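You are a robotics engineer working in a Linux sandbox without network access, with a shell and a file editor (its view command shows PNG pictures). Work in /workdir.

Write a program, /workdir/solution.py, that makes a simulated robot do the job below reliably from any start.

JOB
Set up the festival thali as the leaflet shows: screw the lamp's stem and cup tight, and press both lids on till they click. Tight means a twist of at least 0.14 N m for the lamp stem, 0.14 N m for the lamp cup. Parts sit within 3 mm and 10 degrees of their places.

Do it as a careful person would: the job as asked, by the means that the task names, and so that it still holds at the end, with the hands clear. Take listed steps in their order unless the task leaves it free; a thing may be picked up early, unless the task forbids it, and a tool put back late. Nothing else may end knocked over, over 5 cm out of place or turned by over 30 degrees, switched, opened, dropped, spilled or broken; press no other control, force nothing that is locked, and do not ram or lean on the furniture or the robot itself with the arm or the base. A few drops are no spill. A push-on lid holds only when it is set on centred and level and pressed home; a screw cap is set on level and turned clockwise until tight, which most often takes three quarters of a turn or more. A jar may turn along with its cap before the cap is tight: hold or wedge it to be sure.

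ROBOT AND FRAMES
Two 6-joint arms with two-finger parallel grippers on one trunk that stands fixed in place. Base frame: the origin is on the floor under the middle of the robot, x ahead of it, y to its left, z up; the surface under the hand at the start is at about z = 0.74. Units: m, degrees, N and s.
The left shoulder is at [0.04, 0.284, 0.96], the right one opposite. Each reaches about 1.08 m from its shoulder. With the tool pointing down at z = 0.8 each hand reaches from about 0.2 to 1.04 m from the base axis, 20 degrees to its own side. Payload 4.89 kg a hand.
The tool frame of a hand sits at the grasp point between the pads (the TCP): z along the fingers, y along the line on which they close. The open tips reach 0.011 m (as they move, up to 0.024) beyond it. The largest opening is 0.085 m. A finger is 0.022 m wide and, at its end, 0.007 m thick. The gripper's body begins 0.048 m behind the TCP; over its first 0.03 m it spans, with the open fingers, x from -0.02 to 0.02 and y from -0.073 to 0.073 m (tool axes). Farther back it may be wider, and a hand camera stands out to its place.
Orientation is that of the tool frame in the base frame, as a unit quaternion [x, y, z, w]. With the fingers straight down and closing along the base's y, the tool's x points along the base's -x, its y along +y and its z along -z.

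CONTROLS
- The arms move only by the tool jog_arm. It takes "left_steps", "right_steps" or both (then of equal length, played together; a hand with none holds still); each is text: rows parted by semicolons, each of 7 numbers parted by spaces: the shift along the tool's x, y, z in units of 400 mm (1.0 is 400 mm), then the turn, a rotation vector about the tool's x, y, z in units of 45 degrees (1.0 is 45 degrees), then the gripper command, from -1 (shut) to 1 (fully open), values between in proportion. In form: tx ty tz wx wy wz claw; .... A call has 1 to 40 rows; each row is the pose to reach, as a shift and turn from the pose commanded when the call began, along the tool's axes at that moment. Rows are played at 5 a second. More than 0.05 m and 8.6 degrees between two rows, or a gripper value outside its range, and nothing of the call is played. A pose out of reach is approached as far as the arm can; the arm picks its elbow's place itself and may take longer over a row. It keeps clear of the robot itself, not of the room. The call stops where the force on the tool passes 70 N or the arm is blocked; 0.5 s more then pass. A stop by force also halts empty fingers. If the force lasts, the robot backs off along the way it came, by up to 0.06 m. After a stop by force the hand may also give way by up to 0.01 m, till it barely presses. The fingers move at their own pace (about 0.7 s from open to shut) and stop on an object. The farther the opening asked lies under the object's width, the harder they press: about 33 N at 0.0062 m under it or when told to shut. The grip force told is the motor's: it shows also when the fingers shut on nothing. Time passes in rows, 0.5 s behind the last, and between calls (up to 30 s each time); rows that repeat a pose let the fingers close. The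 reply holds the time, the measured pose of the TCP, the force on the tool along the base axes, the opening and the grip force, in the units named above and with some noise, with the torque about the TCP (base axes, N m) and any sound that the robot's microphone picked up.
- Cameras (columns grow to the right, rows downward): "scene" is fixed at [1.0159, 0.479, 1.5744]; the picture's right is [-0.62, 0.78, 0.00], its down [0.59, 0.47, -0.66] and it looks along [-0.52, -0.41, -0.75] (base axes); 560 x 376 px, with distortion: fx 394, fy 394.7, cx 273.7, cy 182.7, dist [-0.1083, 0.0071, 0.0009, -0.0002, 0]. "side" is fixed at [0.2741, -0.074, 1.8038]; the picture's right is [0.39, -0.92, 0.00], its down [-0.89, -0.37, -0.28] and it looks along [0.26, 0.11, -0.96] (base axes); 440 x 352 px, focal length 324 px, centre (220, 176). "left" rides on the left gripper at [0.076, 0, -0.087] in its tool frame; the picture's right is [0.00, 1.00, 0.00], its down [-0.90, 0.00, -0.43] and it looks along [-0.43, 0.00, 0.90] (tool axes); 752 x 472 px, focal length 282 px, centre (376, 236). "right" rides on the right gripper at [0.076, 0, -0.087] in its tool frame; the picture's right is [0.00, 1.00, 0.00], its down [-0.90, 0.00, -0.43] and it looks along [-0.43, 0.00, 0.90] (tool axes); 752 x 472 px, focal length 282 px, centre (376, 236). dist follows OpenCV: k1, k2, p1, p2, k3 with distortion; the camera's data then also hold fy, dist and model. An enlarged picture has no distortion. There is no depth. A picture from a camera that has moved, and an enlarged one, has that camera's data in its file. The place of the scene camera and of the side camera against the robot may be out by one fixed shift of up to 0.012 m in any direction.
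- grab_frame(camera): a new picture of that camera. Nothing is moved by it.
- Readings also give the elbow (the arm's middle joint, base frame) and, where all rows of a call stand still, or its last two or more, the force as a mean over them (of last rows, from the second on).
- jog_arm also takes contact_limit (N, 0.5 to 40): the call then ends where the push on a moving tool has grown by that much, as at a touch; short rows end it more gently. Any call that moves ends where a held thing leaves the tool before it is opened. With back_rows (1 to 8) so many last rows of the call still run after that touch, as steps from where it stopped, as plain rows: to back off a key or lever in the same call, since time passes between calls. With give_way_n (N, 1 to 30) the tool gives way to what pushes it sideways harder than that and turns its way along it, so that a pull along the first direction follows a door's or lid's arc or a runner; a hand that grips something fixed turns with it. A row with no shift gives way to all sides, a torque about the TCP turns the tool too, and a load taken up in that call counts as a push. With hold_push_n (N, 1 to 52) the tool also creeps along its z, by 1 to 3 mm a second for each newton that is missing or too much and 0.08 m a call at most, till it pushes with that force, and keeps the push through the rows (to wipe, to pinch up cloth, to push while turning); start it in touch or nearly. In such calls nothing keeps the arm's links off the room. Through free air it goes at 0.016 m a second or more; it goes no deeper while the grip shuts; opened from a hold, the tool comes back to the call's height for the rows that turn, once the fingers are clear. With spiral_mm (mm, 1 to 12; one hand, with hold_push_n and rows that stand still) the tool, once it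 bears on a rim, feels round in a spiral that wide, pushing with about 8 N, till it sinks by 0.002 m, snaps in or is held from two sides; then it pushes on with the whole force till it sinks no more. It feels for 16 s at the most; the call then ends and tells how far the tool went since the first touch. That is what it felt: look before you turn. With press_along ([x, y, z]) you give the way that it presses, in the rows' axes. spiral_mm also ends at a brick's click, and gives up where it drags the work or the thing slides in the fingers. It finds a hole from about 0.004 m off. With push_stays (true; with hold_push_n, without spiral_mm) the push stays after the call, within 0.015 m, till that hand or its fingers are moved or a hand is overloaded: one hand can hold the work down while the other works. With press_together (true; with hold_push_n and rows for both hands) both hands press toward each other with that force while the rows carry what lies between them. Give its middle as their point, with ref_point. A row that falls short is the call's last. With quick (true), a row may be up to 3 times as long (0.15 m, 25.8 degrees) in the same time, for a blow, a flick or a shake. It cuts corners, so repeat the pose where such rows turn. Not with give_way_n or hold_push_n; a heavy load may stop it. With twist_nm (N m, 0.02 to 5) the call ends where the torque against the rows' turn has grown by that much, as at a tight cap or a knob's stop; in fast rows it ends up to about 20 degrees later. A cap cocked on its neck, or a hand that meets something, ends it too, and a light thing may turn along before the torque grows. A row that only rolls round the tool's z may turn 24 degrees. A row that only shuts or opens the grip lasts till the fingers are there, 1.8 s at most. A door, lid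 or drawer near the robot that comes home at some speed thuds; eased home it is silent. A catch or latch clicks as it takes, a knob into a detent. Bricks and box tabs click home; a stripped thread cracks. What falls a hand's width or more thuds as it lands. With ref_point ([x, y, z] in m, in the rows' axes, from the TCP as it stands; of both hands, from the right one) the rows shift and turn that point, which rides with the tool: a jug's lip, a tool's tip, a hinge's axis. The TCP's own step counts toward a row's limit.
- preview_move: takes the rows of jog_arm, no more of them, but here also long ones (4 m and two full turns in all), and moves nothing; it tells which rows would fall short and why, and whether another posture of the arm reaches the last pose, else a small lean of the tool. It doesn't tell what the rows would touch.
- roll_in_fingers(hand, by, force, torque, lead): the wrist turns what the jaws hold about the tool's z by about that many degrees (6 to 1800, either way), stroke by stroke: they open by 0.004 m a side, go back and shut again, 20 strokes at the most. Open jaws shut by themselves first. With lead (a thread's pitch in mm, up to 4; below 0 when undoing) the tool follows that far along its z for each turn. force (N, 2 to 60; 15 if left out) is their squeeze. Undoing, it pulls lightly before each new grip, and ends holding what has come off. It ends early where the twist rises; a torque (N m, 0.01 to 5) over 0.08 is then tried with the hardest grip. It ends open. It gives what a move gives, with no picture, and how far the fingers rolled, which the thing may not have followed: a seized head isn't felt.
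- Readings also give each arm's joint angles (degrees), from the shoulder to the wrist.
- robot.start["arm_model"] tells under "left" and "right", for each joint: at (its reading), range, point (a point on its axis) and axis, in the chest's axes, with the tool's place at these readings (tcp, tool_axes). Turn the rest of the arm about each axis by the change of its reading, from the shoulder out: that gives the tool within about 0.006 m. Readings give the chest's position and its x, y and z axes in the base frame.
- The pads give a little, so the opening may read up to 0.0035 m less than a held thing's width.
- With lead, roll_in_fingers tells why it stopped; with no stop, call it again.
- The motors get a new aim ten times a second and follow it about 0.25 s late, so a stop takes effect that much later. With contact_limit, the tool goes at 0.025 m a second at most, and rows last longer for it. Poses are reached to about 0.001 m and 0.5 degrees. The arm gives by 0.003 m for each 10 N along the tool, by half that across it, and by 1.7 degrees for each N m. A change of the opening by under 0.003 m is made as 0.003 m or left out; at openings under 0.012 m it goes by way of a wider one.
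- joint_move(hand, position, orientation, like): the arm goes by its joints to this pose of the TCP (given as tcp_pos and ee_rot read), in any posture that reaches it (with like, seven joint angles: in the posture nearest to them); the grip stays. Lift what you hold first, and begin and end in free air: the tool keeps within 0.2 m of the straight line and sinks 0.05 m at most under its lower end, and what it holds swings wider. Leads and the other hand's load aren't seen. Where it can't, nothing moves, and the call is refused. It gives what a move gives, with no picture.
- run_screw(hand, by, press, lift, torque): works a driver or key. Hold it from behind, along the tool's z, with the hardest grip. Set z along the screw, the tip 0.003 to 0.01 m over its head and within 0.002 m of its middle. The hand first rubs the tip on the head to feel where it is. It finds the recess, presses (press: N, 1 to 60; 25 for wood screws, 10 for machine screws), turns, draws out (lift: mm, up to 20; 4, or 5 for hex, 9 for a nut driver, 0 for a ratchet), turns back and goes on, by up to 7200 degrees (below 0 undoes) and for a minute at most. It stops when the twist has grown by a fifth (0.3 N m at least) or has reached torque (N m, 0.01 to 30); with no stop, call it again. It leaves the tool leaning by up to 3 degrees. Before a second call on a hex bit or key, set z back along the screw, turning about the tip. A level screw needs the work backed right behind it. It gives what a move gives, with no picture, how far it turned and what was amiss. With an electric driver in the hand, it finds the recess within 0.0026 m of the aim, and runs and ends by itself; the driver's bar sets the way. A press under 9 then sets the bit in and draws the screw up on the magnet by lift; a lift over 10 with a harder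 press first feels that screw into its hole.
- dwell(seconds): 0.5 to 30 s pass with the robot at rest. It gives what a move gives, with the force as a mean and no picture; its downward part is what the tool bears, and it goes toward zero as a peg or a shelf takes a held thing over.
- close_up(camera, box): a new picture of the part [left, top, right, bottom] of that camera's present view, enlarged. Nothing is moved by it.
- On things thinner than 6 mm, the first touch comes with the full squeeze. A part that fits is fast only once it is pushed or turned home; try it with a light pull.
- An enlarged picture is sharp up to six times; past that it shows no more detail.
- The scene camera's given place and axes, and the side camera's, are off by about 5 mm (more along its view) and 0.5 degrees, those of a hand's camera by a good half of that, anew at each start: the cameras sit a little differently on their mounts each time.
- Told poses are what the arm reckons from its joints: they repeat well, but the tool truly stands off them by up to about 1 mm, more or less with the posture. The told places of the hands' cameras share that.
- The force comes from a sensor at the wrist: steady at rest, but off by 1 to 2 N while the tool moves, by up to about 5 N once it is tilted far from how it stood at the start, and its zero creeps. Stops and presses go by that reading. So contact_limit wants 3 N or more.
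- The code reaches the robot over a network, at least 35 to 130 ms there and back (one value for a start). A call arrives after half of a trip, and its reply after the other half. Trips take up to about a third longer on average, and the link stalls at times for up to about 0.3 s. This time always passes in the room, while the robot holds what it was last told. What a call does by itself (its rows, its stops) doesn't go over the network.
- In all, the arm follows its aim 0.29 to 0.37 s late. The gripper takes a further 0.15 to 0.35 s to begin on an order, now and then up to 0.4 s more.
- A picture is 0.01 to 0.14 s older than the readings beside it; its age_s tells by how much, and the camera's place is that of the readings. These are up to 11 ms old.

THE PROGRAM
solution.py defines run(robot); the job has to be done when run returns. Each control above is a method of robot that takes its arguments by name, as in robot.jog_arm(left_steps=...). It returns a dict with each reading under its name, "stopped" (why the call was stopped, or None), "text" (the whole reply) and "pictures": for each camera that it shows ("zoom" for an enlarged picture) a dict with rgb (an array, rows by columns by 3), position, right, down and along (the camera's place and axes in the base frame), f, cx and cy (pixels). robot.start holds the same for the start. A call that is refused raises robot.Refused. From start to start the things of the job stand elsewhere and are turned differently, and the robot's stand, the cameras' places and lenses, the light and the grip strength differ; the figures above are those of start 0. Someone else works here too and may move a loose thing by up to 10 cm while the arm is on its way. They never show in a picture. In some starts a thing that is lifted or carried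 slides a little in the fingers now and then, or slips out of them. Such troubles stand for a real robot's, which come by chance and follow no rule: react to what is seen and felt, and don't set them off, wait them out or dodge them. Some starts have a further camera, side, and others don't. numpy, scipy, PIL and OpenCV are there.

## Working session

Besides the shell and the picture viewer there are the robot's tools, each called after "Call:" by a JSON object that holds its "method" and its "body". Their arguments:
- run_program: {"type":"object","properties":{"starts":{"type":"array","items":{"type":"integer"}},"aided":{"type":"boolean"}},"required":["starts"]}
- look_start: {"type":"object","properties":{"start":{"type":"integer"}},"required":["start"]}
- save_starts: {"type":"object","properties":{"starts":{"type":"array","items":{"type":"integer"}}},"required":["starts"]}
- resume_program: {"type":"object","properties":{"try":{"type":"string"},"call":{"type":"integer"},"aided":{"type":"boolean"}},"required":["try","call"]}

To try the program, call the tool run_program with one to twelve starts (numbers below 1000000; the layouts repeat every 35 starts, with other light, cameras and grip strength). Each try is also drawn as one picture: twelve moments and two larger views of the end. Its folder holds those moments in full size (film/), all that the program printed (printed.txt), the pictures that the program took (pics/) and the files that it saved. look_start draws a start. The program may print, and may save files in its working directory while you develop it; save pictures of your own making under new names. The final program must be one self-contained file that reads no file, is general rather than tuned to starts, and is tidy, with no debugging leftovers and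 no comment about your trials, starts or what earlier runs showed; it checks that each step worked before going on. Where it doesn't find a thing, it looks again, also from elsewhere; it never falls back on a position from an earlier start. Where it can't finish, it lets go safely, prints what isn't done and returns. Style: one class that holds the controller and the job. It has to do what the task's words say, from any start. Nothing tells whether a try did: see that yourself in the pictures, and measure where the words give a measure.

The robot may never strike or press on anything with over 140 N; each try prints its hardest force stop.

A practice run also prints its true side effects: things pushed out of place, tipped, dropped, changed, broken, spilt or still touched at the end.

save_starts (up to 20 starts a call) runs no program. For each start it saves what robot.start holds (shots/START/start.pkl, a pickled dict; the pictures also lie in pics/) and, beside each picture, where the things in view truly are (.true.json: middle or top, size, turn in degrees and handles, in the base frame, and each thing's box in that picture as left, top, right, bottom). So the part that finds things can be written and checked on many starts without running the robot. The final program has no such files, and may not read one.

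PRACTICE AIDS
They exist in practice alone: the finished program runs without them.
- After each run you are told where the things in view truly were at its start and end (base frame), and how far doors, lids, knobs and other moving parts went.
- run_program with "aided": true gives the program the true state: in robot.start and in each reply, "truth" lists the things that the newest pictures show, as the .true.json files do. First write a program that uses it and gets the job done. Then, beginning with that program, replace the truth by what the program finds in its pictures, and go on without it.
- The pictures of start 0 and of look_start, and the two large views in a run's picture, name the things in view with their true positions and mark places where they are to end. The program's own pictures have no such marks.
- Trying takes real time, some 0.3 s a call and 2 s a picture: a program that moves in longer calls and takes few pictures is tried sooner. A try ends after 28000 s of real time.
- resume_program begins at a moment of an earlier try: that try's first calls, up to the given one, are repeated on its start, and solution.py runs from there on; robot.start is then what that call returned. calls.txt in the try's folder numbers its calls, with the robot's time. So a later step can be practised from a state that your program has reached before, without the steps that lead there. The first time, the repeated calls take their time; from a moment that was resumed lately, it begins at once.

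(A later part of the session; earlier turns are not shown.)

```bash
cd /workdir && cat dev/build.py && wc -l src/* && cat src/a_head.py src/b_parts.py
```

```text
import sys,glob
s=''.join(open(f).read() for f in sorted(glob.glob('/workdir/src/[a-z]_*.py')))
if sys.argv[1]!='final':
    s+=open('/workdir/dev/hooks.py').read()
    for f in sys.argv[2:]: s+='\n'+open(f).read()
compile(s,'solution.py','exec'); open('/workdir/solution.py','w').write(s); print(len(s.splitlines()),'lines')
   50 src/a_head.py
   63 src/b_parts.py
  305 src/c_geom.py
  450 src/d_vision.py
  180 src/e_plan.py
  881 src/f_class.py
 1929 total
"""Sets up the festival thali with two arms and their hand cameras.

Each part is known by its shape and paint, and is found by fitting that model to close-ups.
It is stood upright if it lies, measured again in the fingers, seated by feel and then looked at.

Lengths are in metres unless a table says millimetres. A pose is a 4 x 4 matrix. The frame of a
part has its origin in the middle of its foot and z along its axis.
"""
from functools import lru_cache
from itertools import combinations, product
from types import SimpleNamespace

import cv2
import numpy as np
from scipy.optimize import least_squares
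from scipy.spatial.distance import cdist
from scipy.spatial.transform import Rotation

MM = 0.001
UP = np.array([0.0, 0.0, 1.0])
DOWN = np.diag([-1.0, 1.0, -1.0])

# ------------------------------------------------------------------------------------- the job

# The parts in the leaflet's order, in degrees and mm:
#   place    bearing of the part's place on the plate
#   on       the part that carries it
#   foot     height of its foot over the plate's floor when it is home
#   short    how far short of home it is set down or let go
#   tips     height of the fingertips over its foot while it is held
#   squeeze  how far under its width the jaws are driven
#   fixing   screwed tight, pressed home, set down by feel, or eased in where the fingers cannot follow
COLUMNS = ("place", "on", "foot", "short", "tips", "squeeze", "fixing")
JOB = {name: SimpleNamespace(**dict(zip(COLUMNS, row))) for name, *row in [
    ("stem", 180, None, 0, 4.4, 23, 15, "screw"),
    ("cup", 180, "stem", 52.2, 4.4, 9, 15, "screw"),
    ("bowl", -60, None, 0, 0, 12, 15, "set"),
    ("rice pot", -120, None, 0, 0, 10, 15, "set"),
    ("powder pot", 120, None, 0, 0, 10, 15, "set"),
    ("laddoo", -60, "bowl", 4.8, 5, 15, 1.2, "ease"),
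    ("rice lid", -120, "rice pot", 26, 2, 14.5, 15, "press"),
    ("powder lid", 120, "powder pot", 26, 2, 14.5, 15, "press"),
    ("bell", 60, None, 0, 0, 52, 15, "set"),
    ("urn", 0, None, 0, 0, 18, 15, "set"),
    ("tea light", 180, "cup", 65.3, 0, 7.5, 3, "set"),
    ("crown", 0, "urn", 49.5, 0, 15, 4, "set"),
    ("coconut", 0, "crown", 61, 4, 23, 8, "ease"),
]}
LEAF_BEARING = -90
LEAST_TORQUE, GOOD_TORQUE, THREAD_PITCH = 0.14, 0.21, 0.001

# ------------------------------------------------------------------------------------- the kit

# Outlines of the turned parts from the foot up: radius and height in mm. A word names the paint
# of the stretches that follow it.
POT = "{0} 0,0 19,0 19.8,.9 19.8,26 brass 16.4,26 16.4,30.8 15.4,32.1 {1} 14.4,32.1 0,32.1"
LID = ("{0} 0,7 16.7,7 16.7,.9 17.8,0 19.9,0 19.9,8.8 10.7,13.2 brass 5.2,13.2 5.2,17 6.8,17.9 6.8,24.5 "
       "5.6,26 0,26")
OUTLINES = {
    "stem": "brass 0,9 3.3,9 3.3,0 18.9,0 18.9,8.1 7,15.8 7,22.2 13.9,26.1 13.9,38.3 7,42.2 7,48.3 "
            "11,52.2 2.8,52.2 2.8,60 0,60",
    "cup": "brass 0,9 3.2,9 3.2,0 11.9,0 14.4,3.2 22.9,9.1 23.8,12.1 23.8,18.3 23.5,19.1 20.5,19.1 "
           "19.6,17.9 19.6,13.1 0,13.1",
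    "bowl": "steel 0,0 19.8,0 19.8,6.9 26.3,12.2 27.5,22.4 25.3,22.4 15.5,4.3 0,4.3",
    "rice pot": POT.format("green", "white"),
    "powder pot": POT.format("red", "powder"),
    "laddoo": "white 0,0 13.4,0 18.2,13 orange 17.1,13 17.7,18.6 17,23 15.2,27.2 12.5,30.8 8.8,33.6 "
              "4.6,35.4 0,36",
    "rice lid": LID.format("green"),
    "powder lid": LID.format("red"),
    "bell": "brass 0,0 19.8,0 19.8,5.3 15.3,13.9 13.4,27.7 5.8,34.9 4.9,40 4.9,60 7.5,62.9 7.5,69.5 "
            "2,75.8 0,75.8",
    "urn": "copper 0,0 19.6,0 19.6,7.9 23.4,12.4 25.9,17.1 red 28.1,21.6 copper 28.1,27.7 26.6,32.3 "
           "24.4,37.3 20.7,42 15.9,45.8 15.9,53 19,57 19,57.7 13.3,57.7 12.5,48.1 0,48.1",
    "tea light": "white 0,0 steel 18.9,0 white 18.9,15.7 0,15.7",
    "crown": "leaf 0,0 9.9,0 11.7,1.2 11.7,8.3 17.7,8.3 17.7,19.6 12.8,19.6 11.3,18.4 11.3,12.6 0,12.6",
    "coconut": "brown 0,0 10.7,0 10.7,9.1 14.1,12.8 16.2,17.4 17.2,21.9 17.3,26.5 16.4,30.9 14.6,35.1 "
               "12,38.8 8.4,42.4 5.9,45.2 2,52.9 0,52.9",
}
# Up to this height in mm a part's edges are frilled and make poor guides.
FRILLS = {"laddoo": 13.5}
# Parts whose two ends look alike but for a wick, and its length in mm.
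WICKS = {"tea light": 5}
# A leaf of the crown in mm: radius and height of its root, its lean in degrees, its thickness, and
# its half widths along its length.
LEAF_ROOT, LEAF_LEAN, LEAF_THICKNESS = (17, 16), 22.8, 1.5
LEAF_WIDTHS = [(0, 3.4), (9, 7.5), (19.8, 5), (29.3, 0.2)]
# Each paint's hues, from glossy to matt, and their scatter. A hue is the pair log(red / green),
# log(blue / green), counted from the hue of the board. The second stands in for the first where
# it mirrors the plate; the last two are the background.
HUES = {
    "brass": ((0.22, -0.38), (0.46, -0.75), 0.11),
    "mirroring brass": ((0.62, -0.78), (0.88, -1.35), 0.15),
    "steel": ((0.10, 0.22), (0.18, 0.10), 0.035),
    "white": ((0.12, 0.12), (0.22, 0.04), 0.035),
    "green": ((-0.12, -0.16), (-0.85, -0.45), 0.07),
    "leaf": ((-0.07, -0.12), (-0.55, -0.90), 0.055),
    "red": ((0.55, 0.06), (1.70, 0.22), 0.10),
    "powder": ((1.25, 0.02), (1.55, -0.05), 0.06),
    "orange": ((0.50, -0.60), (0.58, -1.25), 0.05),
    "copper": ((0.60, -0.30), (1.10, -0.95), 0.06),
    "brown": ((0.45, -0.06), (0.58, -0.32), 0.04),
    "board": ((-0.03, 0.01), (0.03, 0.0), 0.03),
    "wood": ((0.23, 0.03), (0.35, -0.09), 0.03),
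}
PAINTS = list(HUES)

# The plate's frame lies in the middle of its floor, with the stud on the side of -x.
PLATE_RADIUS, PLATE_FLOOR, PLATE_RIM = 0.14, 0.005, 0.011
SEAT_CIRCLE, RING_RADII, RING_HEIGHT = 0.086, (0.0207, 0.0237), 0.005
PETAL = [(50, 0, 0), (46, 2.1, 0), (42, 3.9, 0), (38, 5.4, 0), (34, 6.6, 0)]
BOARD_SIZE = np.array([0.32, 0.8, 0.009])
EASEL_SIZE = np.array([0.193, 0.42, 0.265])
```

```bash
cd /workdir && sed -n 1,450p src/f_class.py
```

```text
def rough_relief(ground, clouds, corner, margin):
    """A function that gives the height of ground and things under points, with a margin round the
    things. Outside the work area, whose near right corner is given, it rises like a wall."""
    cell, size = 0.002, np.array([700, 760])

    def cells(points):
        return tuple(np.clip((points[:, :2] - corner) / cell + 1, 0, size + 1).astype(int).T)

    def widened(heights, by):
        return cv2.dilate(heights, cv2.getStructuringElement(cv2.MORPH_ELLIPSE, (2 * round(by / cell) + 1,) * 2))

    things = np.zeros(size + 2, np.float32)
    for cloud in clouds:
        np.maximum.at(things, cells(cloud), cloud[:, 2])
    level = np.float32(ground(corner + (np.indices(size).reshape(2, -1).T + 0.5) * cell)).reshape(size)
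    heights = np.maximum(widened(level, margin / 2) + margin / 2, widened(things[1:-1, 1:-1], margin) + margin)
    heights = np.pad(heights, 1, constant_values=9)
    return lambda points: heights[cells(points)]


# ------------------------------------------------------------------------------ the controller

TABLE_HEIGHT, CEILING = 0.74, 1.3
# The table's near right and far left corner, from the board's middle. A wall stands at its right end.
TABLE_CORNERS = np.array([(-0.203, -0.703), (0.42, 0.6)])
OVERVIEWS = [(0.58, 0.05, 1.14), (0.48, 0.15, 1.16), (0.66, -0.05, 1.16)]
# Views of the plate that calibrate a hand's camera: yaw from the arm's direction, elevation, distance.
CALIBRATION = [(-70, 56, 0.3), (0, 74, 0.3), (70, 56, 0.3), (75, 68, 0.18), (-75, 68, 0.18)]
# Shifts of a hand's lookout, ahead and outward, for when a part is not found.
LOOKOUTS = [(0, 0), (0.13, 0.07), (-0.1, -0.08), (0.1, -0.12), (-0.08, 0.1)]
FAST, CARRY, SLOW, CREEP = 0.04, 0.025, 0.004, 0.001
PLATE_SUPPORT, CERTAIN, ATTEMPTS = 0.3, 9, 8


class Thali:
    """The controller and the job. One hand works at a time while the other waits aside."""

    def __init__(self, robot):
        self.robot, self.readings = robot, robot.start
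        self.troubles = (RuntimeError, ValueError, cv2.error, robot.Refused)
        self.arms = {hand: arm_of(robot.start, hand) for hand in SIDES}
        self.hand = "left"
        self.plate = self.board = self.easel = None
        self.plate_lost = False
        self.elbow_room = -TABLE_CORNERS[0, 1]  # How far to the right of the board's middle the arm may go.
        self.loose = {}  # Poses of the parts that stand about.
        self.seated = {}  # Poses, in the plate's frame, of the parts that were seen to be home.
        self.evidence = {}  # How well each loose part was recognised.
        self.fixed = set()  # Parts that were felt to be tight or heard to click.
        self.load = None  # What the working hand holds.
        self.upset = False  # Whether the plate has to be looked over.
        self.task, self.sounds = "preparing", ""
        self.attempt = 0  # How often the present step has failed.
        self.random = np.random.default_rng(0)

    # ---------------------------------------------------------------------------------- the job

    def run(self):
        try:
            self.prepare()
            for _ in range(4 * len(JOB)):
                if self.upset or self.undone():
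                    self.persist(self.advance)
        except self.troubles as trouble:
            print(f"Giving up: {trouble}")
        self.withdraw()
        print(f"Not done: {', '.join(self.undone())}." if self.undone() else "The thali is set up.")

    def persist(self, step, *arguments):
        """Does a step, and after a trouble lets go safely and tries anew."""
        for self.attempt in range(ATTEMPTS):
            try:
                if self.plate_lost:
                    self.find_plate()
                return step(*arguments)
            except self.troubles as trouble:
                print(f"{self.task}: {trouble}")
                self.let_go_safely()
        raise RuntimeError(f"{ATTEMPTS} attempts failed")

    def advance(self):
        """Installs the next part. After a part has fallen, and after the last, looks over the plate."""
        if self.upset:
            self.audit()
        if self.undone():
            self.install(self.undone()[0])
            self.upset = not self.undone()

    def prepare(self):
        """Calibrates both cameras and finds the plate, the board, the leaflet's easel and the parts."""
        for self.hand in SIDES:
            self.glide(at_least(self.tool(), 1.15))
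        self.glide(pose_of((0.4, -0.38, 1.15), DOWN))
        self.hand = "left"
        self.persist(self.find_plate)
        self.hand, self.board, views = "right", pose_of(self.plate[:3, 3] - PLATE_FLOOR * UP), []
        for hand in SIDES:
            self.use(hand)
            self.persist(self.calibrate)
            self.travel(self.lookout())
            views.append(self.look())
        self.find_furniture(views)
        for hand in SIDES:
            self.persist(self.survey, hand)

    def install(self, name):
        """Brings a part home, wherever and however it lies."""
        self.task = name
        self.locate(name)
        self.take_upright(name)
        if length((self.tool() - self.plate)[:2, 3]) < PLATE_RADIUS:
            self.sight_plate([self.look()])
        if not self.load_may_be_fast():
            self.fixed.discard(name)
            self.seat()
        if JOB[name].fixing == "screw":
            self.screw()
        elif JOB[name].fixing == "press":
            self.press()
        self.let_go()
        self.confirm(name)

    def take_upright(self, name):
        """Takes a part along its axis with a hand that reaches its place. A part that lies, or that
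        this hand cannot get at, is first stood elsewhere."""
        stuck = False
        for _ in range(6):
            mounter, spot = self.mounter(name), self.loose[name][:3, 3]
            if not stuck and self.works_at(mounter, spot):
                self.use(mounter)
            self.inspect(name)
            upright = self.pick(name, mounting_grips(name))
            if upright and self.hand == self.mounter(name):
                return
            if upright or self.pick(name, shifting_grips(name)):
                self.set_aside()
                stuck = False
            elif stuck or not self.works_at(OTHER[self.hand], spot):
                raise RuntimeError("no grip is clear")
            else:
                self.use(OTHER[self.hand])
                stuck = True
        raise RuntimeError("it does not stay upright")

    def confirm(self, name):
        """Looks whether a part is home. If it is not, it counts as loose again."""
        self.task, home = name, self.home(name)
        views = self.two_views(apply(home, shape_of(name).middle), 0.095)
        self.sight_plate(views)
        seen = self.sight_at_home(views, name)
        self.seated.pop(name, None)
        self.loose.pop(name, None)
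        if not seen.sure:
            self.upset = True
            raise RuntimeError("it is not seen at its place")
        if not self.is_home(name, seen.pose) or JOB[name].fixing in ("screw", "press") and name not in self.fixed:
            self.loose[name], self.evidence[name] = seen.pose, CERTAIN
            raise RuntimeError("it is not home")
        self.seated[name] = inverse(self.plate) @ seen.pose

    def audit(self):
        """Looks over the whole plate, and closely at any part that does not show where it was left. A
        part that is covered is vouched for by the part on it."""
        self.task = "looking over the plate"
        views = self.two_views(self.plate[:3, 3] + 0.03 * UP, 0.125, 0.27)
        self.sight_plate(views)
        for name in reversed(JOB):
            if name in self.seated and (shape_of(name).leaves or not self.is_covered(name)):
                pose = self.plate @ self.seated[name]
                seen = follow(views, shape_of(name), [pose], 0.002, self.blockers(pose[:3, 3], name))
                if not (seen.sure and self.is_home(name, seen.pose)):
                    self.confirm(name)
        self.upset = False

    def let_go_safely(self):
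        """Sets down what the hand holds, frees the fingers and rises."""
        for way in (self.set_aside, self.put_down_here):
            try:
                if self.load and not self.load_may_be_fast():
                    way()
            except self.troubles as trouble:
                print(f"setting down: {trouble}")
        try:
            self.let_go()
        except self.troubles as trouble:
            print(f"letting go: {trouble}")

    def withdraw(self):
        try:
            self.stand_by()
        except self.troubles as trouble:
            print(f"withdrawing: {trouble}")

    # -------------------------------------------------------------------------- what is known

    def home(self, name, yaw=LEAF_BEARING):
        job = JOB[name]
        return self.plate @ pose_of(SEAT_CIRCLE * heading(job.place) + job.foot * MM * UP, turn(UP, yaw))

    def undone(self):
        return [name for name in JOB if name not in self.seated]

    def is_covered(self, name):
        foot = (self.plate @ self.seated[name])[:3, 3]
        return any(pose[2, 3] > foot[2] + 0.002 for _, pose in self.blockers(foot, name, within=0.02))

    def is_home(self, name, pose):
        """Whether a part that is seen like this is home. The tilt of a flat part shows only roughly."""
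        shape, miss = shape_of(name), inverse(self.home(name)) @ pose
        offset = apply(miss, shape.middle) - shape.middle
        askew = abs(nearest_zero(bearing(miss[:3, 0]), 72)) if shape.leaves else 0
        return (length(offset[:2]) < 0.0024 and -0.0035 < offset[2] < 0.0024 and askew < 7
                and tilt_of(miss) < (9 if shape.height < 0.016 else 5))

    def load_may_be_fast(self):
        """Whether the held part stands on its thread or its pot, so that it must not be lifted."""
        job, miss = JOB[self.load.name], inverse(self.home(self.load.name)) @ self.tool() @ self.load.pose
        return (job.fixing in ("screw", "press") and length(miss[:2, 3]) < 0.005 and tilt_of(miss) < 8
                and miss[2, 3] < job.short * MM + 0.002)

    def things(self, *without):
        """The names and poses of the known parts."""
        poses = {**self.loose, **{name: self.plate @ pose for name, pose in self.seated.items()}}
        return {name: pose for name, pose in poses.items() if name not in without}

    def blockers(self, point, *without, within=0.12):
        return [(shape_of(name), pose) for name, pose in self.things(*without).items()
                if length((pose[:3, 3] - point)[:2]) < within]

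    def ground(self, points):
        """The height of table, board or plate under points."""
        on_board = (abs((points[:, :2] - self.board[:2, 3]) @ self.board[:2, :2]) < BOARD_SIZE[:2] / 2).all(axis=1)
        out = np.linalg.norm(points[:, :2] - self.plate[:2, 3], axis=1)
        dish = np.interp(out, (0.124, 0.136), (PLATE_FLOOR, PLATE_RIM))
        top = self.plate[2, 3] - PLATE_FLOOR
        return top + np.where(out < PLATE_RADIUS, dish, np.where(on_board, 0, -BOARD_SIZE[2]))

    def on_table(self, point):
        offset = (point - self.board[:3, 3])[:2]
        return bool((offset > TABLE_CORNERS[0]).all() and (offset < TABLE_CORNERS[1]).all())

    def relief(self, margin, *without):
        clouds = [apply(pose, shape_of(name).cloud) for name, pose in self.things(*without).items()]
        if self.easel is not None:
            clouds.append(apply(self.easel, easel_cloud()))
        return rough_relief(self.ground, clouds, self.board[:2, 3] - (0.9, self.elbow_room), margin)

    def lookout(self, ahead=0, outward=0):
        middle = self.board[:3, 3]
        return pose_of((middle[0] - 0.05 + ahead, middle[1] + SIDES[self.hand] * (0.38 + outward), 1.17), DOWN)

    def hand_for(self, point):
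        return "left" if point[1] > self.board[1, 3] else "right"

    def works_at(self, hand, spot):
        """Whether a hand reaches a spot without straying far to the other's side."""
        return reaches(self.arms[hand], spot) and SIDES[hand] * (self.board[1, 3] - spot[1]) < 0.28

    def mounter(self, name):
        """The hand that is to mount a part: the working one, unless only the other reaches its place."""
        place = self.home(name)[:3, 3]
        return min(SIDES, key=lambda hand: (not reaches(self.arms[hand], place), hand != self.hand))

    def use(self, hand):
        if hand != self.hand:
            self.stand_by()
            self.hand = hand

    def stand_by(self):
        """Takes the working hand out of the other's way."""
        if self.board is not None:
            self.travel(pose_of((0.36, self.board[1, 3] + SIDES[self.hand] * 0.5, 1.15), DOWN))

    def chance(self, count=None):
        """Costs by chance, which make each new attempt differ more from the first."""
        return 0.25 * self.attempt * self.random.random(count)

    # ----------------------------------------------------------------------------------- looking

    def look(self, point=None, radius=None):
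        """A view from the working hand: the whole picture, or a close-up of a ball round a point."""
        arm = self.arm
        if point is None:
            picture = self.robot.grab_frame(camera=self.hand)["pictures"][self.hand]
        else:
            whole = SimpleNamespace(camera=self.tool() @ arm.mount @ arm.fault, f=arm.f, centre=arm.size / 2)
            pixels = np.clip(project(whole, point + radius * BALL), 0, arm.size)
            box = [int(value) for value in (*pixels.min(axis=0), *pixels.max(axis=0))]
            picture = self.robot.close_up(camera=self.hand, box=box)["pictures"]["zoom"]
        rgb = np.float32(picture["rgb"])
        return SimpleNamespace(rgb=rgb, f=picture["f"], centre=np.array([picture["cx"], picture["cy"]]) - 0.5,
                               inside=np.pad(np.ones_like(rgb[6:, 6:, 0]), 3), paints=None,
                               camera=camera_of(picture) @ arm.fault, board_colour=arm.board_colour,
                               tool=self.tool(), opening=self.read("gripper_width"))

    def two_views(self, point, radius, distance=0.2):
        """Close-ups of a point from two sides."""
        relief, hand, options = self.relief(0.015), hand_points(FULL_OPENING), []
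        for yaw, elevation, far in product(range(-150, 151, 25), (65, 52, 40), (0, 0.05, 0.1)):
            tool = view_pose(self.arm.mount, point, yaw, elevation, distance + far)
            if overlap(self.arm, relief, tool, hand) < 0:
                cost = (posture(self.arm, tool).twist / 120) ** 2 + (65 - elevation) / 30 + 10 * far
                options.append((cost + self.chance(), tool, unit(point - (tool @ self.arm.mount)[:3, 3])))
        pairs = [(a[0] + b[0] + max(0, 34 - angle_between(a[2], b[2])) / 5, a[1], b[1])
                 for a, b in combinations(sorted(options, key=lambda option: option[0])[:30], 2)]
        if not pairs:
            raise RuntimeError("there is no clear place to look from")
        views, start = [], self.tool()
        for tool in sorted(min(pairs, key=lambda pair: pair[0])[1:], key=lambda pose: length(pose - start)):
            self.arm.opening = FULL_OPENING
            self.travel(tool)
            views.append(self.look(point, radius))
        return views[::-1]

    def find_plate(self):
        """Searches the table for the plate, from high above."""
        for place in OVERVIEWS:
            if self.plate is None:
                self.glide(pose_of(place, DOWN))
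            else:
                self.travel(pose_of(place, DOWN))
            middle = reddest_disc(self.look(), TABLE_HEIGHT + BOARD_SIZE[2] + PLATE_FLOOR)
            view = self.look(middle, 0.16)
            yaw = 0 if self.plate is None else bearing(self.plate[:3, 0])
            plate, support = fit_plate([view], pose_of(middle, turn(UP, yaw)), np.arange(-30, 30, 1.5), 0.02, ANY_WAY)
            if support > PLATE_SUPPORT:
                plate = stud_toward_gap(view, plate) if self.plate is None else plate
                self.plate = pose_of(plate[:3, 3], turn(UP, bearing(plate[:3, 0])))
                self.plate_lost = False
                return
        raise RuntimeError("the plate is not found")

    def sight_plate(self, views):
        """Brings the plate's pose up to date."""
        blockers = self.blockers(self.plate[:3, 3], within=0.2)
        if self.load:
            blockers.append((shape_of(self.load.name), self.tool() @ self.load.pose))
        plate, support = fit_plate(views, self.plate, np.arange(-9, 9.1, 1.5), 0.018, blockers=blockers)
        self.plate_lost = support < PLATE_SUPPORT
        if self.plate_lost:
            raise RuntimeError("the plate is not where it was")
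        self.plate = plate

    def calibrate(self):
        """Finds how the working hand's camera truly sits, from views of the plate."""
        self.arm.fault = np.eye(4)
        if self.attempt:
            self.find_plate()
        views, plates = [], []
        for yaw, elevation, distance in CALIBRATION:
            yaw += bearing(self.plate[:3, 3] - self.arm.base)
            self.travel(view_pose(self.arm.mount, self.plate[:3, 3], yaw, elevation, distance, above=12))
            view = self.look(self.plate[:3, 3], 0.14)
            plate, support = fit_plate([view], self.plate, (-1.5, 0, 1.5), 0.016, ANY_WAY)
            if support > PLATE_SUPPORT:
                views.append(view)
                plates.append(plate)
        if len(views) < 4:
            raise RuntimeError("the plate is not seen clearly")
        self.arm.fault, self.plate, disagreement = solve_mount(views, plates)
        if disagreement > 0.003:
            raise RuntimeError("the views of the plate disagree")

    def find_furniture(self, views):
        """Finds board and easel, and the board's colour for each camera, in the views from the lookouts."""
        for view in views:
            view.rgb = cv2.GaussianBlur(view.rgb, (0, 0), 0.6)
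            with_edges(view, 0.0018)
        guess = pose_of(self.plate[:3, 3] - PLATE_FLOOR * UP)
        self.board = fit_outline(views, board_outline(), guess, 0.05, range(-5, 6))[0]
        self.easel = fit_outline(views, easel_outline(), shifted(guess, (0.32, 0, -BOARD_SIZE[2])), 0.11,
                                 range(-24, 25, 2))[0]
        for (hand, side), view in zip(SIDES.items(), views):
            spots = np.array(list(product(np.linspace(-0.14, 0.14, 15), side * np.linspace(0.15, 0.38, 12), [0])))
            colours = sample(view.rgb, project(view, apply(self.board, spots)))
            self.arms[hand].board_colour = np.median(colours, axis=0)

    def survey(self, hand, shift=(0, 0)):
        """Looks over a hand's side: forgets the parts that are gone, and names what stands out. Gives
        the spots where something did."""
        self.use(hand)
        self.arm.opening = FULL_OPENING
        self.travel(self.lookout(*shift))
        view = self.look()
        for name, pose in list(self.loose.items()):
            paint, area = paint_support([view], shape_of(name), pose, self.blockers(pose[:3, 3], name))
            if self.hand_for(pose[:3, 3]) == hand and area > 1e-4 and paint < 0.1:
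                del self.loose[name]
        covers = [apply(self.plate, PLATE_RADIUS * heading(np.arange(0, 360, 5)) + 0.006 * UP),
                  apply(self.easel, easel_cloud()[::7])]
        covers += [apply(pose, shape_of(name).cloud) for name, pose in self.things().items()]
        spots = [ray_to_level(view, pixel, self.board[2, 3] + 0.012) for pixel in stand_outs(view, covers)]
        spots = [spot for spot in spots if self.on_table(spot) and in_sight(view, spot[None])[0]
                 and SIDES[hand] * (spot[1] - self.board[1, 3]) > -0.03][:14]
        if len(self.things()) < len(JOB):
            self.identify(spots)
        return spots

    def identify(self, spots):
        """Tries the parts at these spots. A sighting replaces a weaker one of the same part."""
        known = {name: self.evidence[name] if name in self.loose else 0 for name in self.undone()}
        sightings = []
        for spot in spots:
            view = self.look(spot, 0.064)
            sightings += [(name, recognise([view], shape_of(name), spot, self.ground, 0.014, self.blockers(spot)))
                          for name in known if known[name] < CERTAIN and paint_share(view, shape_of(name), spot) > 0.12]
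        for name, sighting in sorted(sightings, key=lambda pair: -pair[1].evidence):
            if sighting.evidence > known[name] and self.is_credible(name, sighting):
                self.loose[name] = sighting.pose
                known[name] = self.evidence[name] = sighting.evidence

    def is_credible(self, name, sighting):
        """Whether a sighting is good enough, and not of some other known part."""
        middle = apply(sighting.pose, shape_of(name).middle)
        return sighting.sure and sighting.paint > 0.1 and self.on_table(middle) and all(
            length(apply(pose, shape_of(other).middle) - middle) > 0.024 for other, pose in self.things(name).items())

    def sight_at_home(self, views, name):
        """The likeliest sighting of a part at its place, be it seated or askew."""
        shape, home = shape_of(name), self.home(name)
        blockers = self.blockers(home[:3, 3], name)
        seen = follow(views, shape, [home], 0.006, blockers)
        askew = recognise(views, shape, apply(home, shape.middle), lambda points: points[:, 2] * 0 + home[2, 3],
                          0.02, blockers)
        return seen if seen.sure and askew.evidence < seen.evidence + 0.3 else askew

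    def adopt(self, name, sightings):
        """Takes the best of these sightings for a lost part, if any is good."""
        best = max(sightings, key=lambda sighting: sighting.evidence * sighting.sure, default=None)
        if best and best.sure and best.evidence > 0.4:
            self.loose[name], self.evidence[name] = best.pose, best.evidence

    def search_plate(self, name):
        """Looks for a part that may have fallen on the plate."""
        shape, middle = shape_of(name), self.plate[:3, 3] + 0.015 * UP
        views = self.two_views(middle, 0.17, 0.3)
        self.sight_plate(views)
        grid = product(np.linspace(-0.15, 0.15, 11), repeat=2)
        spots = [middle + (x, y, 0) for x, y in grid if np.hypot(x, y) < 0.16]
        shares = [max(paint_share(view, shape, spot) for view in views) for spot in spots]
        sightings = [recognise(views, shape, spot, self.ground, 0.018, self.blockers(spot))
                     for spot, share in zip(spots, shares) if share > 0.08]
        credible = [seen for seen in sightings if self.is_credible(name, seen)]
        self.adopt(name, [self.sight_at_home(views, name), *credible])

    def search_closely(self, name, spots):
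        """Looks from near by at spots where something stands out that could not be named."""
        for spot in spots[:4]:
```

```bash
cd /workdir && sed -n 450,881p src/f_class.py
```

```text
        for spot in spots[:4]:
            if name not in self.loose and not self.blockers(spot, within=0.02):
                views = self.two_views(spot, 0.07)
                seen = recognise(views, shape_of(name), spot, self.ground, 0.02, self.blockers(spot))
                self.adopt(name, [seen] * self.is_credible(name, seen))

    def locate(self, name):
        """Finds a part and makes the hand on its side the working one."""
        first = self.hand_for(self.loose[name][:3, 3]) if name in self.loose else self.hand
        shifts = np.roll(LOOKOUTS, -(self.attempt // 2), axis=0)
        for number, (shift, hand) in enumerate(product(shifts, sorted(SIDES, key=lambda hand: hand != first))):
            spots = self.survey(hand, shift)
            if name not in self.loose and number in (1, 7):
                self.search_plate(name)
            if name not in self.loose and number in (4, 5):
                self.search_closely(name, spots)
            if name in self.loose:
                return self.use(self.hand_for(self.loose[name][:3, 3]))
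        raise RuntimeError("it is not found")

    def inspect(self, name):
        """Measures a loose part closely."""
        shape = shape_of(name)
        middle = apply(self.loose[name], shape.middle)
        views = self.two_views(middle, 0.062)
        seen = recognise(views, shape, middle, self.ground, 0.016, self.blockers(middle, name))
        if not seen.sure:
            seen = follow(views, shape, [self.loose[name]], 0.004, self.blockers(middle, name))
        if not seen.sure:
            del self.loose[name]
            raise RuntimeError("it is not where it was")
        self.loose[name] = right_way_round(views, shape, seen.pose, self.loose[name]) if shape.wick else seen.pose
        self.evidence[name] = CERTAIN

    def sight_load(self):
        """Measures how the part sits in the fingers, and tells whether it could. One camera judges
        range poorly, so the first measure, whose range is known, corrects the later ones."""
        load, shape = self.load, shape_of(self.load.name)
        pose = self.tool() @ load.pose
        view = self.look(apply(pose, shape.middle), 0.05)
        guesses = [turned(pose, turn(view.tool[:3, 1], angle), view.tool[:3, 3] + 0.012 * view.tool[:3, 2])
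                   for angle in (0, -7, 7, -14, 14, -22, 22, -30, 30)]
        seen = follow([view], shape, guesses, 0.008, self.blockers(pose[:3, 3]))
        middle = apply(seen.pose, shape.middle)
        sight = unit(middle - view.camera[:3, 3])
        if load.bias is None:
            load.bias = seen.sure * np.clip((apply(pose, shape.middle) - middle) @ sight, -0.002, 0.002)
        if seen.sure:
            load.pose = inverse(view.tool) @ shifted(seen.pose, load.bias * sight)
        return seen.sure

    # ---------------------------------------------------------------------------------- handling

    def plan_grip(self, name, grips):
        """The best of these grips that is clear: the grip, its tool pose and the opening to come in with."""
        shape, pose = shape_of(name), self.loose[name]
        if not shape.leaves:
            pose = pose_of(pose[:3, 3], turn(UP, bearing(pose[:3, 2])) @ turn((0, 1, 0), tilt_of(pose)))
        options, turns = [], pose @ spins(shape)
        for grip in grips:
            tools = turns @ grip.tool
            leans, slopes = np.degrees(np.arccos(np.clip(-tools[:, 2, 2], -1, 1))), abs(tools[:, 2, 1])
            costs = grip.cost + (leans / 50) ** 2 + 2 * slopes + (tools[:, 0, 0] + 1) / 5 + self.chance(len(tools))
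            options += [(costs[k], grip, tools[k]) for k in np.flatnonzero(leans < MOST_LEAN)]
        tight, snug = (self.relief(margin, name, *carriers(name, self.seated)) for margin in (0.0012, 0.003))
        roomy, best = self.relief(0.01, name), (np.inf, None)
        for cost, grip, tool in sorted(options, key=lambda option: option[0]):
            if cost > best[0]:
                break
            way = [shifted(tool, -back * tool[:3, 2]) for back in (0, 0.02, 0.045, 0.07)]
            for relief, spare, penalty in ((tight, 0.005, 5), (snug, 0.009, 0.6), (snug, 0.018, 0)):
                opening = min(grip.width + spare, FULL_OPENING)
                hand = hand_points(grip.width, opening)
                if any(overlap(self.arm, relief, step, hand) > 0 for step in way):
                    break
                penalty += 0.8 * (overlap(self.arm, roomy, shifted(tool, 0.005 * UP), hand) > 0)
                best = min(best, (cost + penalty, (grip, tool, opening)), key=lambda pair: pair[0])
        return best[1]

    def pick(self, name, grips):
        """Closes the fingers on a loose part. Tells whether any of the grips was clear."""
        plan = self.plan_grip(name, grips)
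        if plan is None:
            return False
        grip, tool, opening = plan
        shape, pose, relief = shape_of(name), self.loose[name], self.relief(0.008)
        for back in np.arange(0.02, 0.1, 0.01):
            before = shifted(tool, -back * tool[:3, 2])
            if overlap(self.arm, relief, before, hand_points(opening)) < 0:
                break
        self.arm.opening = opening
        self.travel(before)
        self.glide(before, exact=True)
        middle = apply(pose, shape.middle)
        seen = follow([self.look(middle, 0.055)], shape, [pose], 0.003, self.blockers(middle, name))
        if not seen.sure or length(apply(seen.pose, shape.middle) - middle) > 0.004:
            raise RuntimeError("it has moved")
        if self.move(way_between(self.arm, self.tool(), tool, SLOW), contact_limit=5):
            raise RuntimeError("the fingers met something")
        self.glide(tool, exact=True)
        self.close(name, grip.width)
        self.sounds = ""
        self.load = SimpleNamespace(name=name, pose=inverse(self.tool()) @ self.loose.pop(name), bias=None, grip=grip,
                                    width=self.read("gripper_width"), force=self.read("finger_force"))
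        self.sight_load()
        return True

    def close(self, name, width):
        """Closes the jaws on a part, softly where it calls for that, and checks that it is there."""
        squeeze = JOB[name].squeeze * MM
        for _ in range(5):
            if squeeze < 0.005:
                self.grip(width - squeeze + 0.006)
            self.grip(width - squeeze)
            if squeeze > 0.005 or self.read("finger_force") > 2.4:
                break
            squeeze += 0.0005
        if abs(self.read("gripper_width") - width) > 0.004 or self.read("finger_force") < 1.5:
            self.grip(max(width, self.read("gripper_width")) + 0.007)
            raise RuntimeError("the jaws do not feel it")

    def let_go(self):
        """Opens the jaws and draws the hand back."""
        load, self.load = self.load, None
        if self.read("finger_force") > 1:
            spare = 0.003 if load and JOB[load.name].fixing == "ease" else 0.009
            self.grip(max(self.arm.opening + 0.004, self.read("gripper_width") + spare))
        if load:
            self.loose[load.name] = self.tool() @ load.pose
        tool = self.tool()
        hand = apply(tool, hand_points(self.read("gripper_width")))
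        if self.board is not None and (self.relief(0.015)(hand) > hand[:, 2]).any():
            self.move(way_between(self.arm, tool, shifted(tool, -0.015 * tool[:3, 2]), SLOW))
            self.glide(shifted(tool, -0.05 * tool[:3, 2]), CARRY)

    def plan_release(self, targets, *without):
        """Of these poses for the held part, each with a cost, the best that leaves the hand room."""
        tight, roomy = self.relief(0.003, *without), self.relief(0.01, *without)
        hand, to_tool = hand_points(self.load.width, self.load.width + 0.009), inverse(self.load.pose)
        best = (np.inf, None)
        for cost, target in sorted(targets, key=lambda pair: pair[0]):
            if cost > best[0]:
                break
            tool = target @ to_tool
            way = [shifted(tool, -back * tool[:3, 2]) for back in (0, 0.025, 0.05)] + [shifted(tool, 0.05 * UP)]
            if all(overlap(self.arm, tight, step, hand) < 0 for step in way):
                cost += (posture(self.arm, tool).twist / 150) ** 2 + self.chance()
                cost += overlap(self.arm, roomy, shifted(tool, 0.005 * UP), hand) > 0
                best = min(best, (cost, target), key=lambda pair: pair[0])
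        if best[1] is None:
            raise RuntimeError("there is no room for the hand")
        return best[1]

    def attitude_to_rest(self):
        """The held part's attitude for setting down, turned as the hand needs it."""
        grip, held = self.load.grip, self.load.pose[:3, :3]
        planned = inverse(grip.tool)[:3, :3]
        twin = swing(planned[:, 2], held[:, 2]) @ planned
        return (np.eye(3) if grip.rest is None else grip.rest) @ twin.T @ held

    def set_aside(self):
        """Sets the held part down on a free, flat spot that the hand which is to mount it reaches."""
        shape, start, mounter = shape_of(self.load.name), self.tool(), self.mounter(self.load.name)
        attitude = self.attitude_to_rest()
        others = [apply(pose, shape_of(name).cloud)[:, :2] for name, pose in self.things().items()]
        others = np.vstack(others + [apply(self.plate, PLATE_RADIUS * heading(np.arange(0, 360, 3)))[:, :2]])
        grid = product(np.linspace(-0.12, 0.12, 13), SIDES[self.hand] * np.linspace(0.06, 0.36, 16), [0])
        spots = apply(self.board, np.array(list(grid)))
        rooms = cdist(spots[:, :2], others).min(axis=1) - shape.radius
        targets = []
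        for spot, room in zip(spots, rooms):
            if room > 0.012 and length((spot - self.plate[:3, 3])[:2]) > PLATE_RADIUS and self.works_at(mounter, spot):
                cost = 30 * max(0, 0.05 - room) + 2 * length((spot - start[:3, 3])[:2])
                pose = pose_of(spot - attitude @ shape.middle, attitude)
                pose = shifted(pose, (0.003 - gap(shape, pose, self.ground)) * UP)
                targets += [(cost, turned(pose, turn(UP, yaw), spot)) for yaw in range(0, 360, 30)]
        target = self.plan_release(targets)
        self.carry(shifted(target, 0.012 * UP) @ inverse(self.load.pose))
        self.sight_load()
        pose = self.tool() @ self.load.pose
        lean = swing(pose[:3, 2], target[:3, 2])
        if angle_between(pose[:3, 2], target[:3, 2]) < 20:
            self.glide(turned(self.tool(), lean, pose[:3, 3]), SLOW)
        self.put_down_here()

    def put_down_here(self):
        """Lowers the held part till it touches, and lets go."""
        height = gap(shape_of(self.load.name), self.tool() @ self.load.pose, self.ground)
        start = self.tool()
        if height < 0.012 or not self.feel(shifted(start, (0.008 - height) * UP), SLOW):
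            self.feel(shifted(start, -(height + 0.003) * UP), CREEP)
        self.let_go()

    def seat(self):
        """Carries the held part to its place and lowers it till it sits."""
        load, job, shape = self.load, JOB[self.load.name], shape_of(self.load.name)
        stack = carriers(load.name, self.seated)
        mouth = max([RING_HEIGHT, *((self.seated[name][2, 3] + shape_of(name).height) for name in stack)])
        hover = max(mouth - job.foot * MM, 0.009) + 0.01
        homes = self.home(load.name) @ spins(shape)
        if job.on and shape_of(job.on).leaves:
            across = bearing(inverse(load.pose)[:3, 1])
            leaf = bearing(self.seated[job.on][:3, 0])
            homes = [self.home(load.name, leaf + yaw - across) for yaw in range(0, 360, 36)]
        target = self.plan_release([(0, shifted(home, job.short * MM * UP)) for home in homes], *stack)
        yaw = bearing((inverse(self.plate) @ target)[:3, 0])

        def goal(above):
            home = self.home(load.name, yaw)
            if job.on:
                home[:2, 3] = (self.plate @ self.seated[job.on])[:2, 3]
            return shifted(home, (job.short * MM + above) * UP) @ inverse(load.pose)

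        self.carry(goal(hover))
        for _ in range(3):
            if not self.sight_load():
                raise RuntimeError("it is not seen clearly in the fingers")
            self.sight_plate([self.look()])
            self.check_grip()
            self.glide(goal(hover - 0.004), SLOW, exact=True)
            if self.lower(goal(0)):
                return
            self.glide(goal(hover), SLOW)
        raise RuntimeError("it does not go in")

    def check_grip(self):
        """A part that has slid far in the fingers has to be taken anew."""
        tips = apply(inverse(self.load.pose), (0, 0, tip_reach(self.load.width)))
        deeper = JOB[self.load.name].tips * MM - tips[2]
        if deeper > 0.002 or angle_between(self.load.pose[:3, 2], -UP) > 8 or length(tips[:2]) > 0.007:
            raise RuntimeError("it has slid in the fingers")

    def lower(self, goal):
        """Lowers the held part by feel. Tells whether it came down as far as the goal."""
        if JOB[self.load.name].fixing == "ease":
            self.feel(goal, CREEP, limit=3)
        else:
            self.feel(shifted(goal, -0.003 * UP), CREEP)
            if self.tool()[2, 3] - goal[2, 3] > 0.002:
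                self.jog([np.zeros(6)] * 3, hold_push_n=8, spiral_mm=3)
        return self.tool()[2, 3] - goal[2, 3] < 0.002

    def press(self):
        """Presses the held lid on, harder and harder, till it clicks."""
        name = self.load.name
        for force in (2, 12, 20, 28, 36, 44, 52):
            self.jog([np.zeros(6)] * 8, hold_push_n=force)
            if "snap" in self.sounds or "click" in self.sounds:
                self.fixed.add(name)
            if name in self.fixed:
                break
        self.jog([np.zeros(6)] * 8, hold_push_n=2)
        if name not in self.fixed:
            self.set_aside()
            raise RuntimeError("it does not click")

    def screw(self):
        """Turns the held part clockwise, stroke by stroke, till it is tight."""
        load, self.load = self.load, None
        foot = self.loose[load.name] = self.tool() @ load.pose
        place = foot[:3, 3] + (JOB[load.name].tips * MM + tip_reach(load.grip.width)) * UP
        zeros = []
        for _ in range(9):
            self.grip(load.width + 0.014)
            start = pose_of(place, DOWN)
            start = start @ pose_of(axes=turn(UP, -MOST_TWIST - posture(self.arm, start).twist))
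            self.roll(-MOST_TWIST - self.twist(), 23)
            self.glide(start, exact=True)
            zeros.append(self.torque())
            self.close(load.name, load.grip.width)
            if self.roll(2 * MOST_TWIST - 40, 12, THREAD_PITCH, twist_nm=0.1) and self.tighten(np.mean(zeros)):
                self.fixed.add(load.name)
                return
            place[2] -= THREAD_PITCH * (self.twist() + MOST_TWIST) / 360
        load.pose = inverse(self.tool()) @ self.loose.pop(load.name)
        self.load = load
        self.set_aside()
        raise RuntimeError("the thread does not take")

    def tighten(self, zero):
        """Turns on in small steps, and at last bears down to hold the plate. Tells whether the torque
        shows the part to be tight."""
        torques = []
        for step in range(12):
            self.roll(3, 3, **({"hold_push_n": 10} if step > 6 else {}))
            torques.append(self.torque() - zero)
            if step and not 0.04 < np.mean(torques[-2:]) < GOOD_TORQUE:
                break
        return np.mean(torques[-2:]) > LEAST_TORQUE + 0.025

    # ------------------------------------------------------------------------------------ moving

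    @property
    def arm(self):
        return self.arms[self.hand]

    def read(self, name):
        return self.readings[f"{self.hand}_{name}"]

    def tool(self):
        return tool_of(self.readings, self.hand)

    def twist(self):
        return posture(self.arm, self.tool()).twist

    def torque(self):
        """The torque against a clockwise turn, as the mean of the last reading and a new one."""
        last = self.read("ft_torque")[2]
        self.readings = self.robot.dwell(seconds=0.5)
        return (last + self.read("ft_torque")[2]) / 2

    def jog(self, rows, **options):
        """Plays rows of shifts and turns along the tool's axes. Tells why they were stopped, if they were."""
        claw = 2 * np.clip(self.arm.opening / FULL_OPENING, 0, 1) - 1
        steps = "; ".join(" ".join(f"{value:.5f}" for value in (*row[:3] / 0.4, *row[3:] / 45, claw)) for row in rows)
        self.readings = self.robot.jog_arm(**{f"{self.hand}_steps": steps}, **options)
        self.sounds += self.readings["text"].partition("heard")[2]
        load = self.load
        if load and (self.read("gripper_width") < load.width - 0.005 or self.read("finger_force") < 0.3 * load.force):
            pose = self.tool() @ load.pose
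            self.loose[load.name] = shifted(pose, -gap(shape_of(load.name), pose, self.ground) * UP)
            self.load, self.upset = None, True
            self.grip(load.width + 0.009)
            raise RuntimeError("it slipped out of the fingers")
        return self.readings["stopped"]

    def grip(self, opening):
        self.arm.opening = opening
        self.jog([np.zeros(6)] * 3)

    def roll(self, degrees, pace, pitch=0.0, **options):
        """Turns the tool about its own axis, following a thread of this pitch."""
        angles = np.linspace(0, degrees, int(abs(degrees) / pace) + 2)[1:]
        rows = [np.array([0, 0, pitch * angle / 360, 0, 0, angle]) for angle in [*angles, degrees]]
        return self.jog(rows, **options)

    def move(self, poses, chunk=22, **options):
        """Takes the tool through poses, one row each and a chunk of them in a call."""
        for first in range(0, len(poses), chunk):
            steps = inverse(self.tool()) @ np.array(poses[first:first + chunk])
            rows = np.hstack([steps[:, :3, 3], Rotation.from_matrix(steps[:, :3, :3]).as_rotvec(degrees=True)])
            stopped = self.jog([*rows, rows[-1]], **options)
            if stopped:
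                return stopped
        return None

    def feel(self, goal, pace, limit=4):
        """Goes straight toward the goal till it touches something. Tells whether it did."""
        return bool(self.move(way_between(self.arm, self.tool(), goal, pace), contact_limit=limit))

    def follow_way(self, poses, **options):
        """Goes through the poses. An arm that is blocked goes back a little and keeps off the wall."""
        start = self.tool()
        stopped = self.move(poses, **options)
        if stopped and "blocked" in stopped:
            self.elbow_room -= 0.015
            passed = [start, *poses][:np.argmin([length(pose - self.tool()) for pose in poses]) + 1]
            self.move(way_between(self.arm, self.tool(), passed[-2:][0], CARRY))
        miss = inverse(poses[-1]) @ self.tool()
        if stopped or length(miss[:3, 3]) > 0.008 or tilt_of(miss) > 4:
            raise RuntimeError(stopped or "the arm fell short")

    def glide(self, goal, pace=FAST, exact=False):
        """Goes straight to the goal."""
        if not exact or length((goal - self.tool())[:3, 3]) > 0.0003 or length(goal - self.tool()) > 0.005:
            self.follow_way(way_between(self.arm, self.tool(), goal, pace))
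        for _ in range(2 * exact):
            if length((goal - self.tool())[:3, 3]) > 0.0003:
                self.follow_way([goal])

    def detours(self, goal):
        """Lists of points by which the way to the goal may lead: none, one on the board, or round the plate."""
        start, entry = self.tool(), bearing((goal - self.plate)[:2, 3])
        grid = product((-0.12, -0.04, 0.04, 0.12), np.linspace(-0.36, 0.36, 9), [0])
        routes = [[]] + [[spot] for spot in apply(self.board, list(grid))]
        routes += [self.plate[:3, 3] + 0.175 * heading(entry + step * np.arange(count, -1, -1))
                   for step, count in product((-35, 35), range(5 * bool(self.load)))]
        return [[np.append(spot[:2], (start[2, 3] + goal[2, 3]) / 2) for spot in route] for route in routes]

    def travel(self, goal):
        """Takes the empty hand to the goal, over everything in the way and no higher than that takes."""
        start, relief, best = self.tool(), self.relief(0.018), (np.inf, None, None)
        points = hand_points(self.read("gripper_width"), self.arm.opening)
        for vias in self.detours(goal):
            poses = [start, *way_between(self.arm, start, goal, 0.015, vias)]
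            toll, level = 0.2 * stretches(poses).sum() + 0.005 * len(vias), min(start[2, 3], goal[2, 3])
            for height in heights_needed(self.arm, relief, poses, points):
                level = max(level, height)
                if level + toll > best[0]:
                    break
            best = min(best, (level + toll, level, vias), key=lambda option: option[0])
        _, level, vias = best
        if level is None or level > CEILING:
            raise RuntimeError("there is no clear way")
        corners = [start, at_least(start, level), at_least(goal, level), goal]
        vias = [np.append(via[:2], (corners[1][2, 3] + corners[2][2, 3]) / 2) for via in vias]
        legs = [way_between(self.arm, a, b, FAST, through)
                for a, b, through in zip(corners, corners[1:], ((), vias, ())) if length(a - b) > 1e-4]
        if legs:
            self.follow_way([pose for leg in legs for pose in (*leg, leg[-1])][:-1])

    def carry(self, goal):
        """Takes the load to the goal: slowly, low, and if it can neither over the plate nor along the
        table's edge."""
        start, relief, options = self.tool(), self.relief(0.014), []
        points = np.vstack([hand_points(self.load.width), apply(self.load.pose, shape_of(self.load.name).cloud)])
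        for vias in self.detours(goal):
            poses = np.array([start, *way_between(self.arm, start, goal, 0.015, vias)])
            needs = np.array([*heights_needed(self.arm, relief, poses, points)]) + 0.008
            needs[[0, -1]] = np.maximum(needs[[0, -1]], poses[[0, -1], 2, 3])
            apart = abs(np.subtract.outer(*[np.arange(len(poses))] * 2))
            poses[:, 2, 3] = np.max(needs - 0.012 * np.maximum(apart - 1, 0), axis=1)
            if poses[:, 2, 3].max() < CEILING:
                foot = (poses @ self.load.pose)[1:, :3, 3] - self.plate[:3, 3]
                risk = 0.05 + foot[:, 2] + 0.12 * (np.hypot(*foot.T[:2]) < PLATE_RADIUS) + 0.15 * (foot[:, 0] < -0.16)
                options.append((risk @ stretches(poses), poses))
        if not options:
            raise RuntimeError("there is no clear way")
        poses = min(options, key=lambda option: option[0])[1]
        rise, descent = way_between(self.arm, start, poses[0], 0.015), way_between(self.arm, poses[-1], goal, 0.015)
        limit = 5 + angle_between(start[:3, 2], goal[:3, 2]) / 10
        self.follow_way([*rise, *poses[1:], *descent], chunk=5, contact_limit=limit)


def carriers(name, seated):
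    """The seated parts under a part's place."""
    below = JOB[name].on
    return [below, *carriers(below, seated)] if below in seated else []


def run(robot):
    Thali(robot).run()
```

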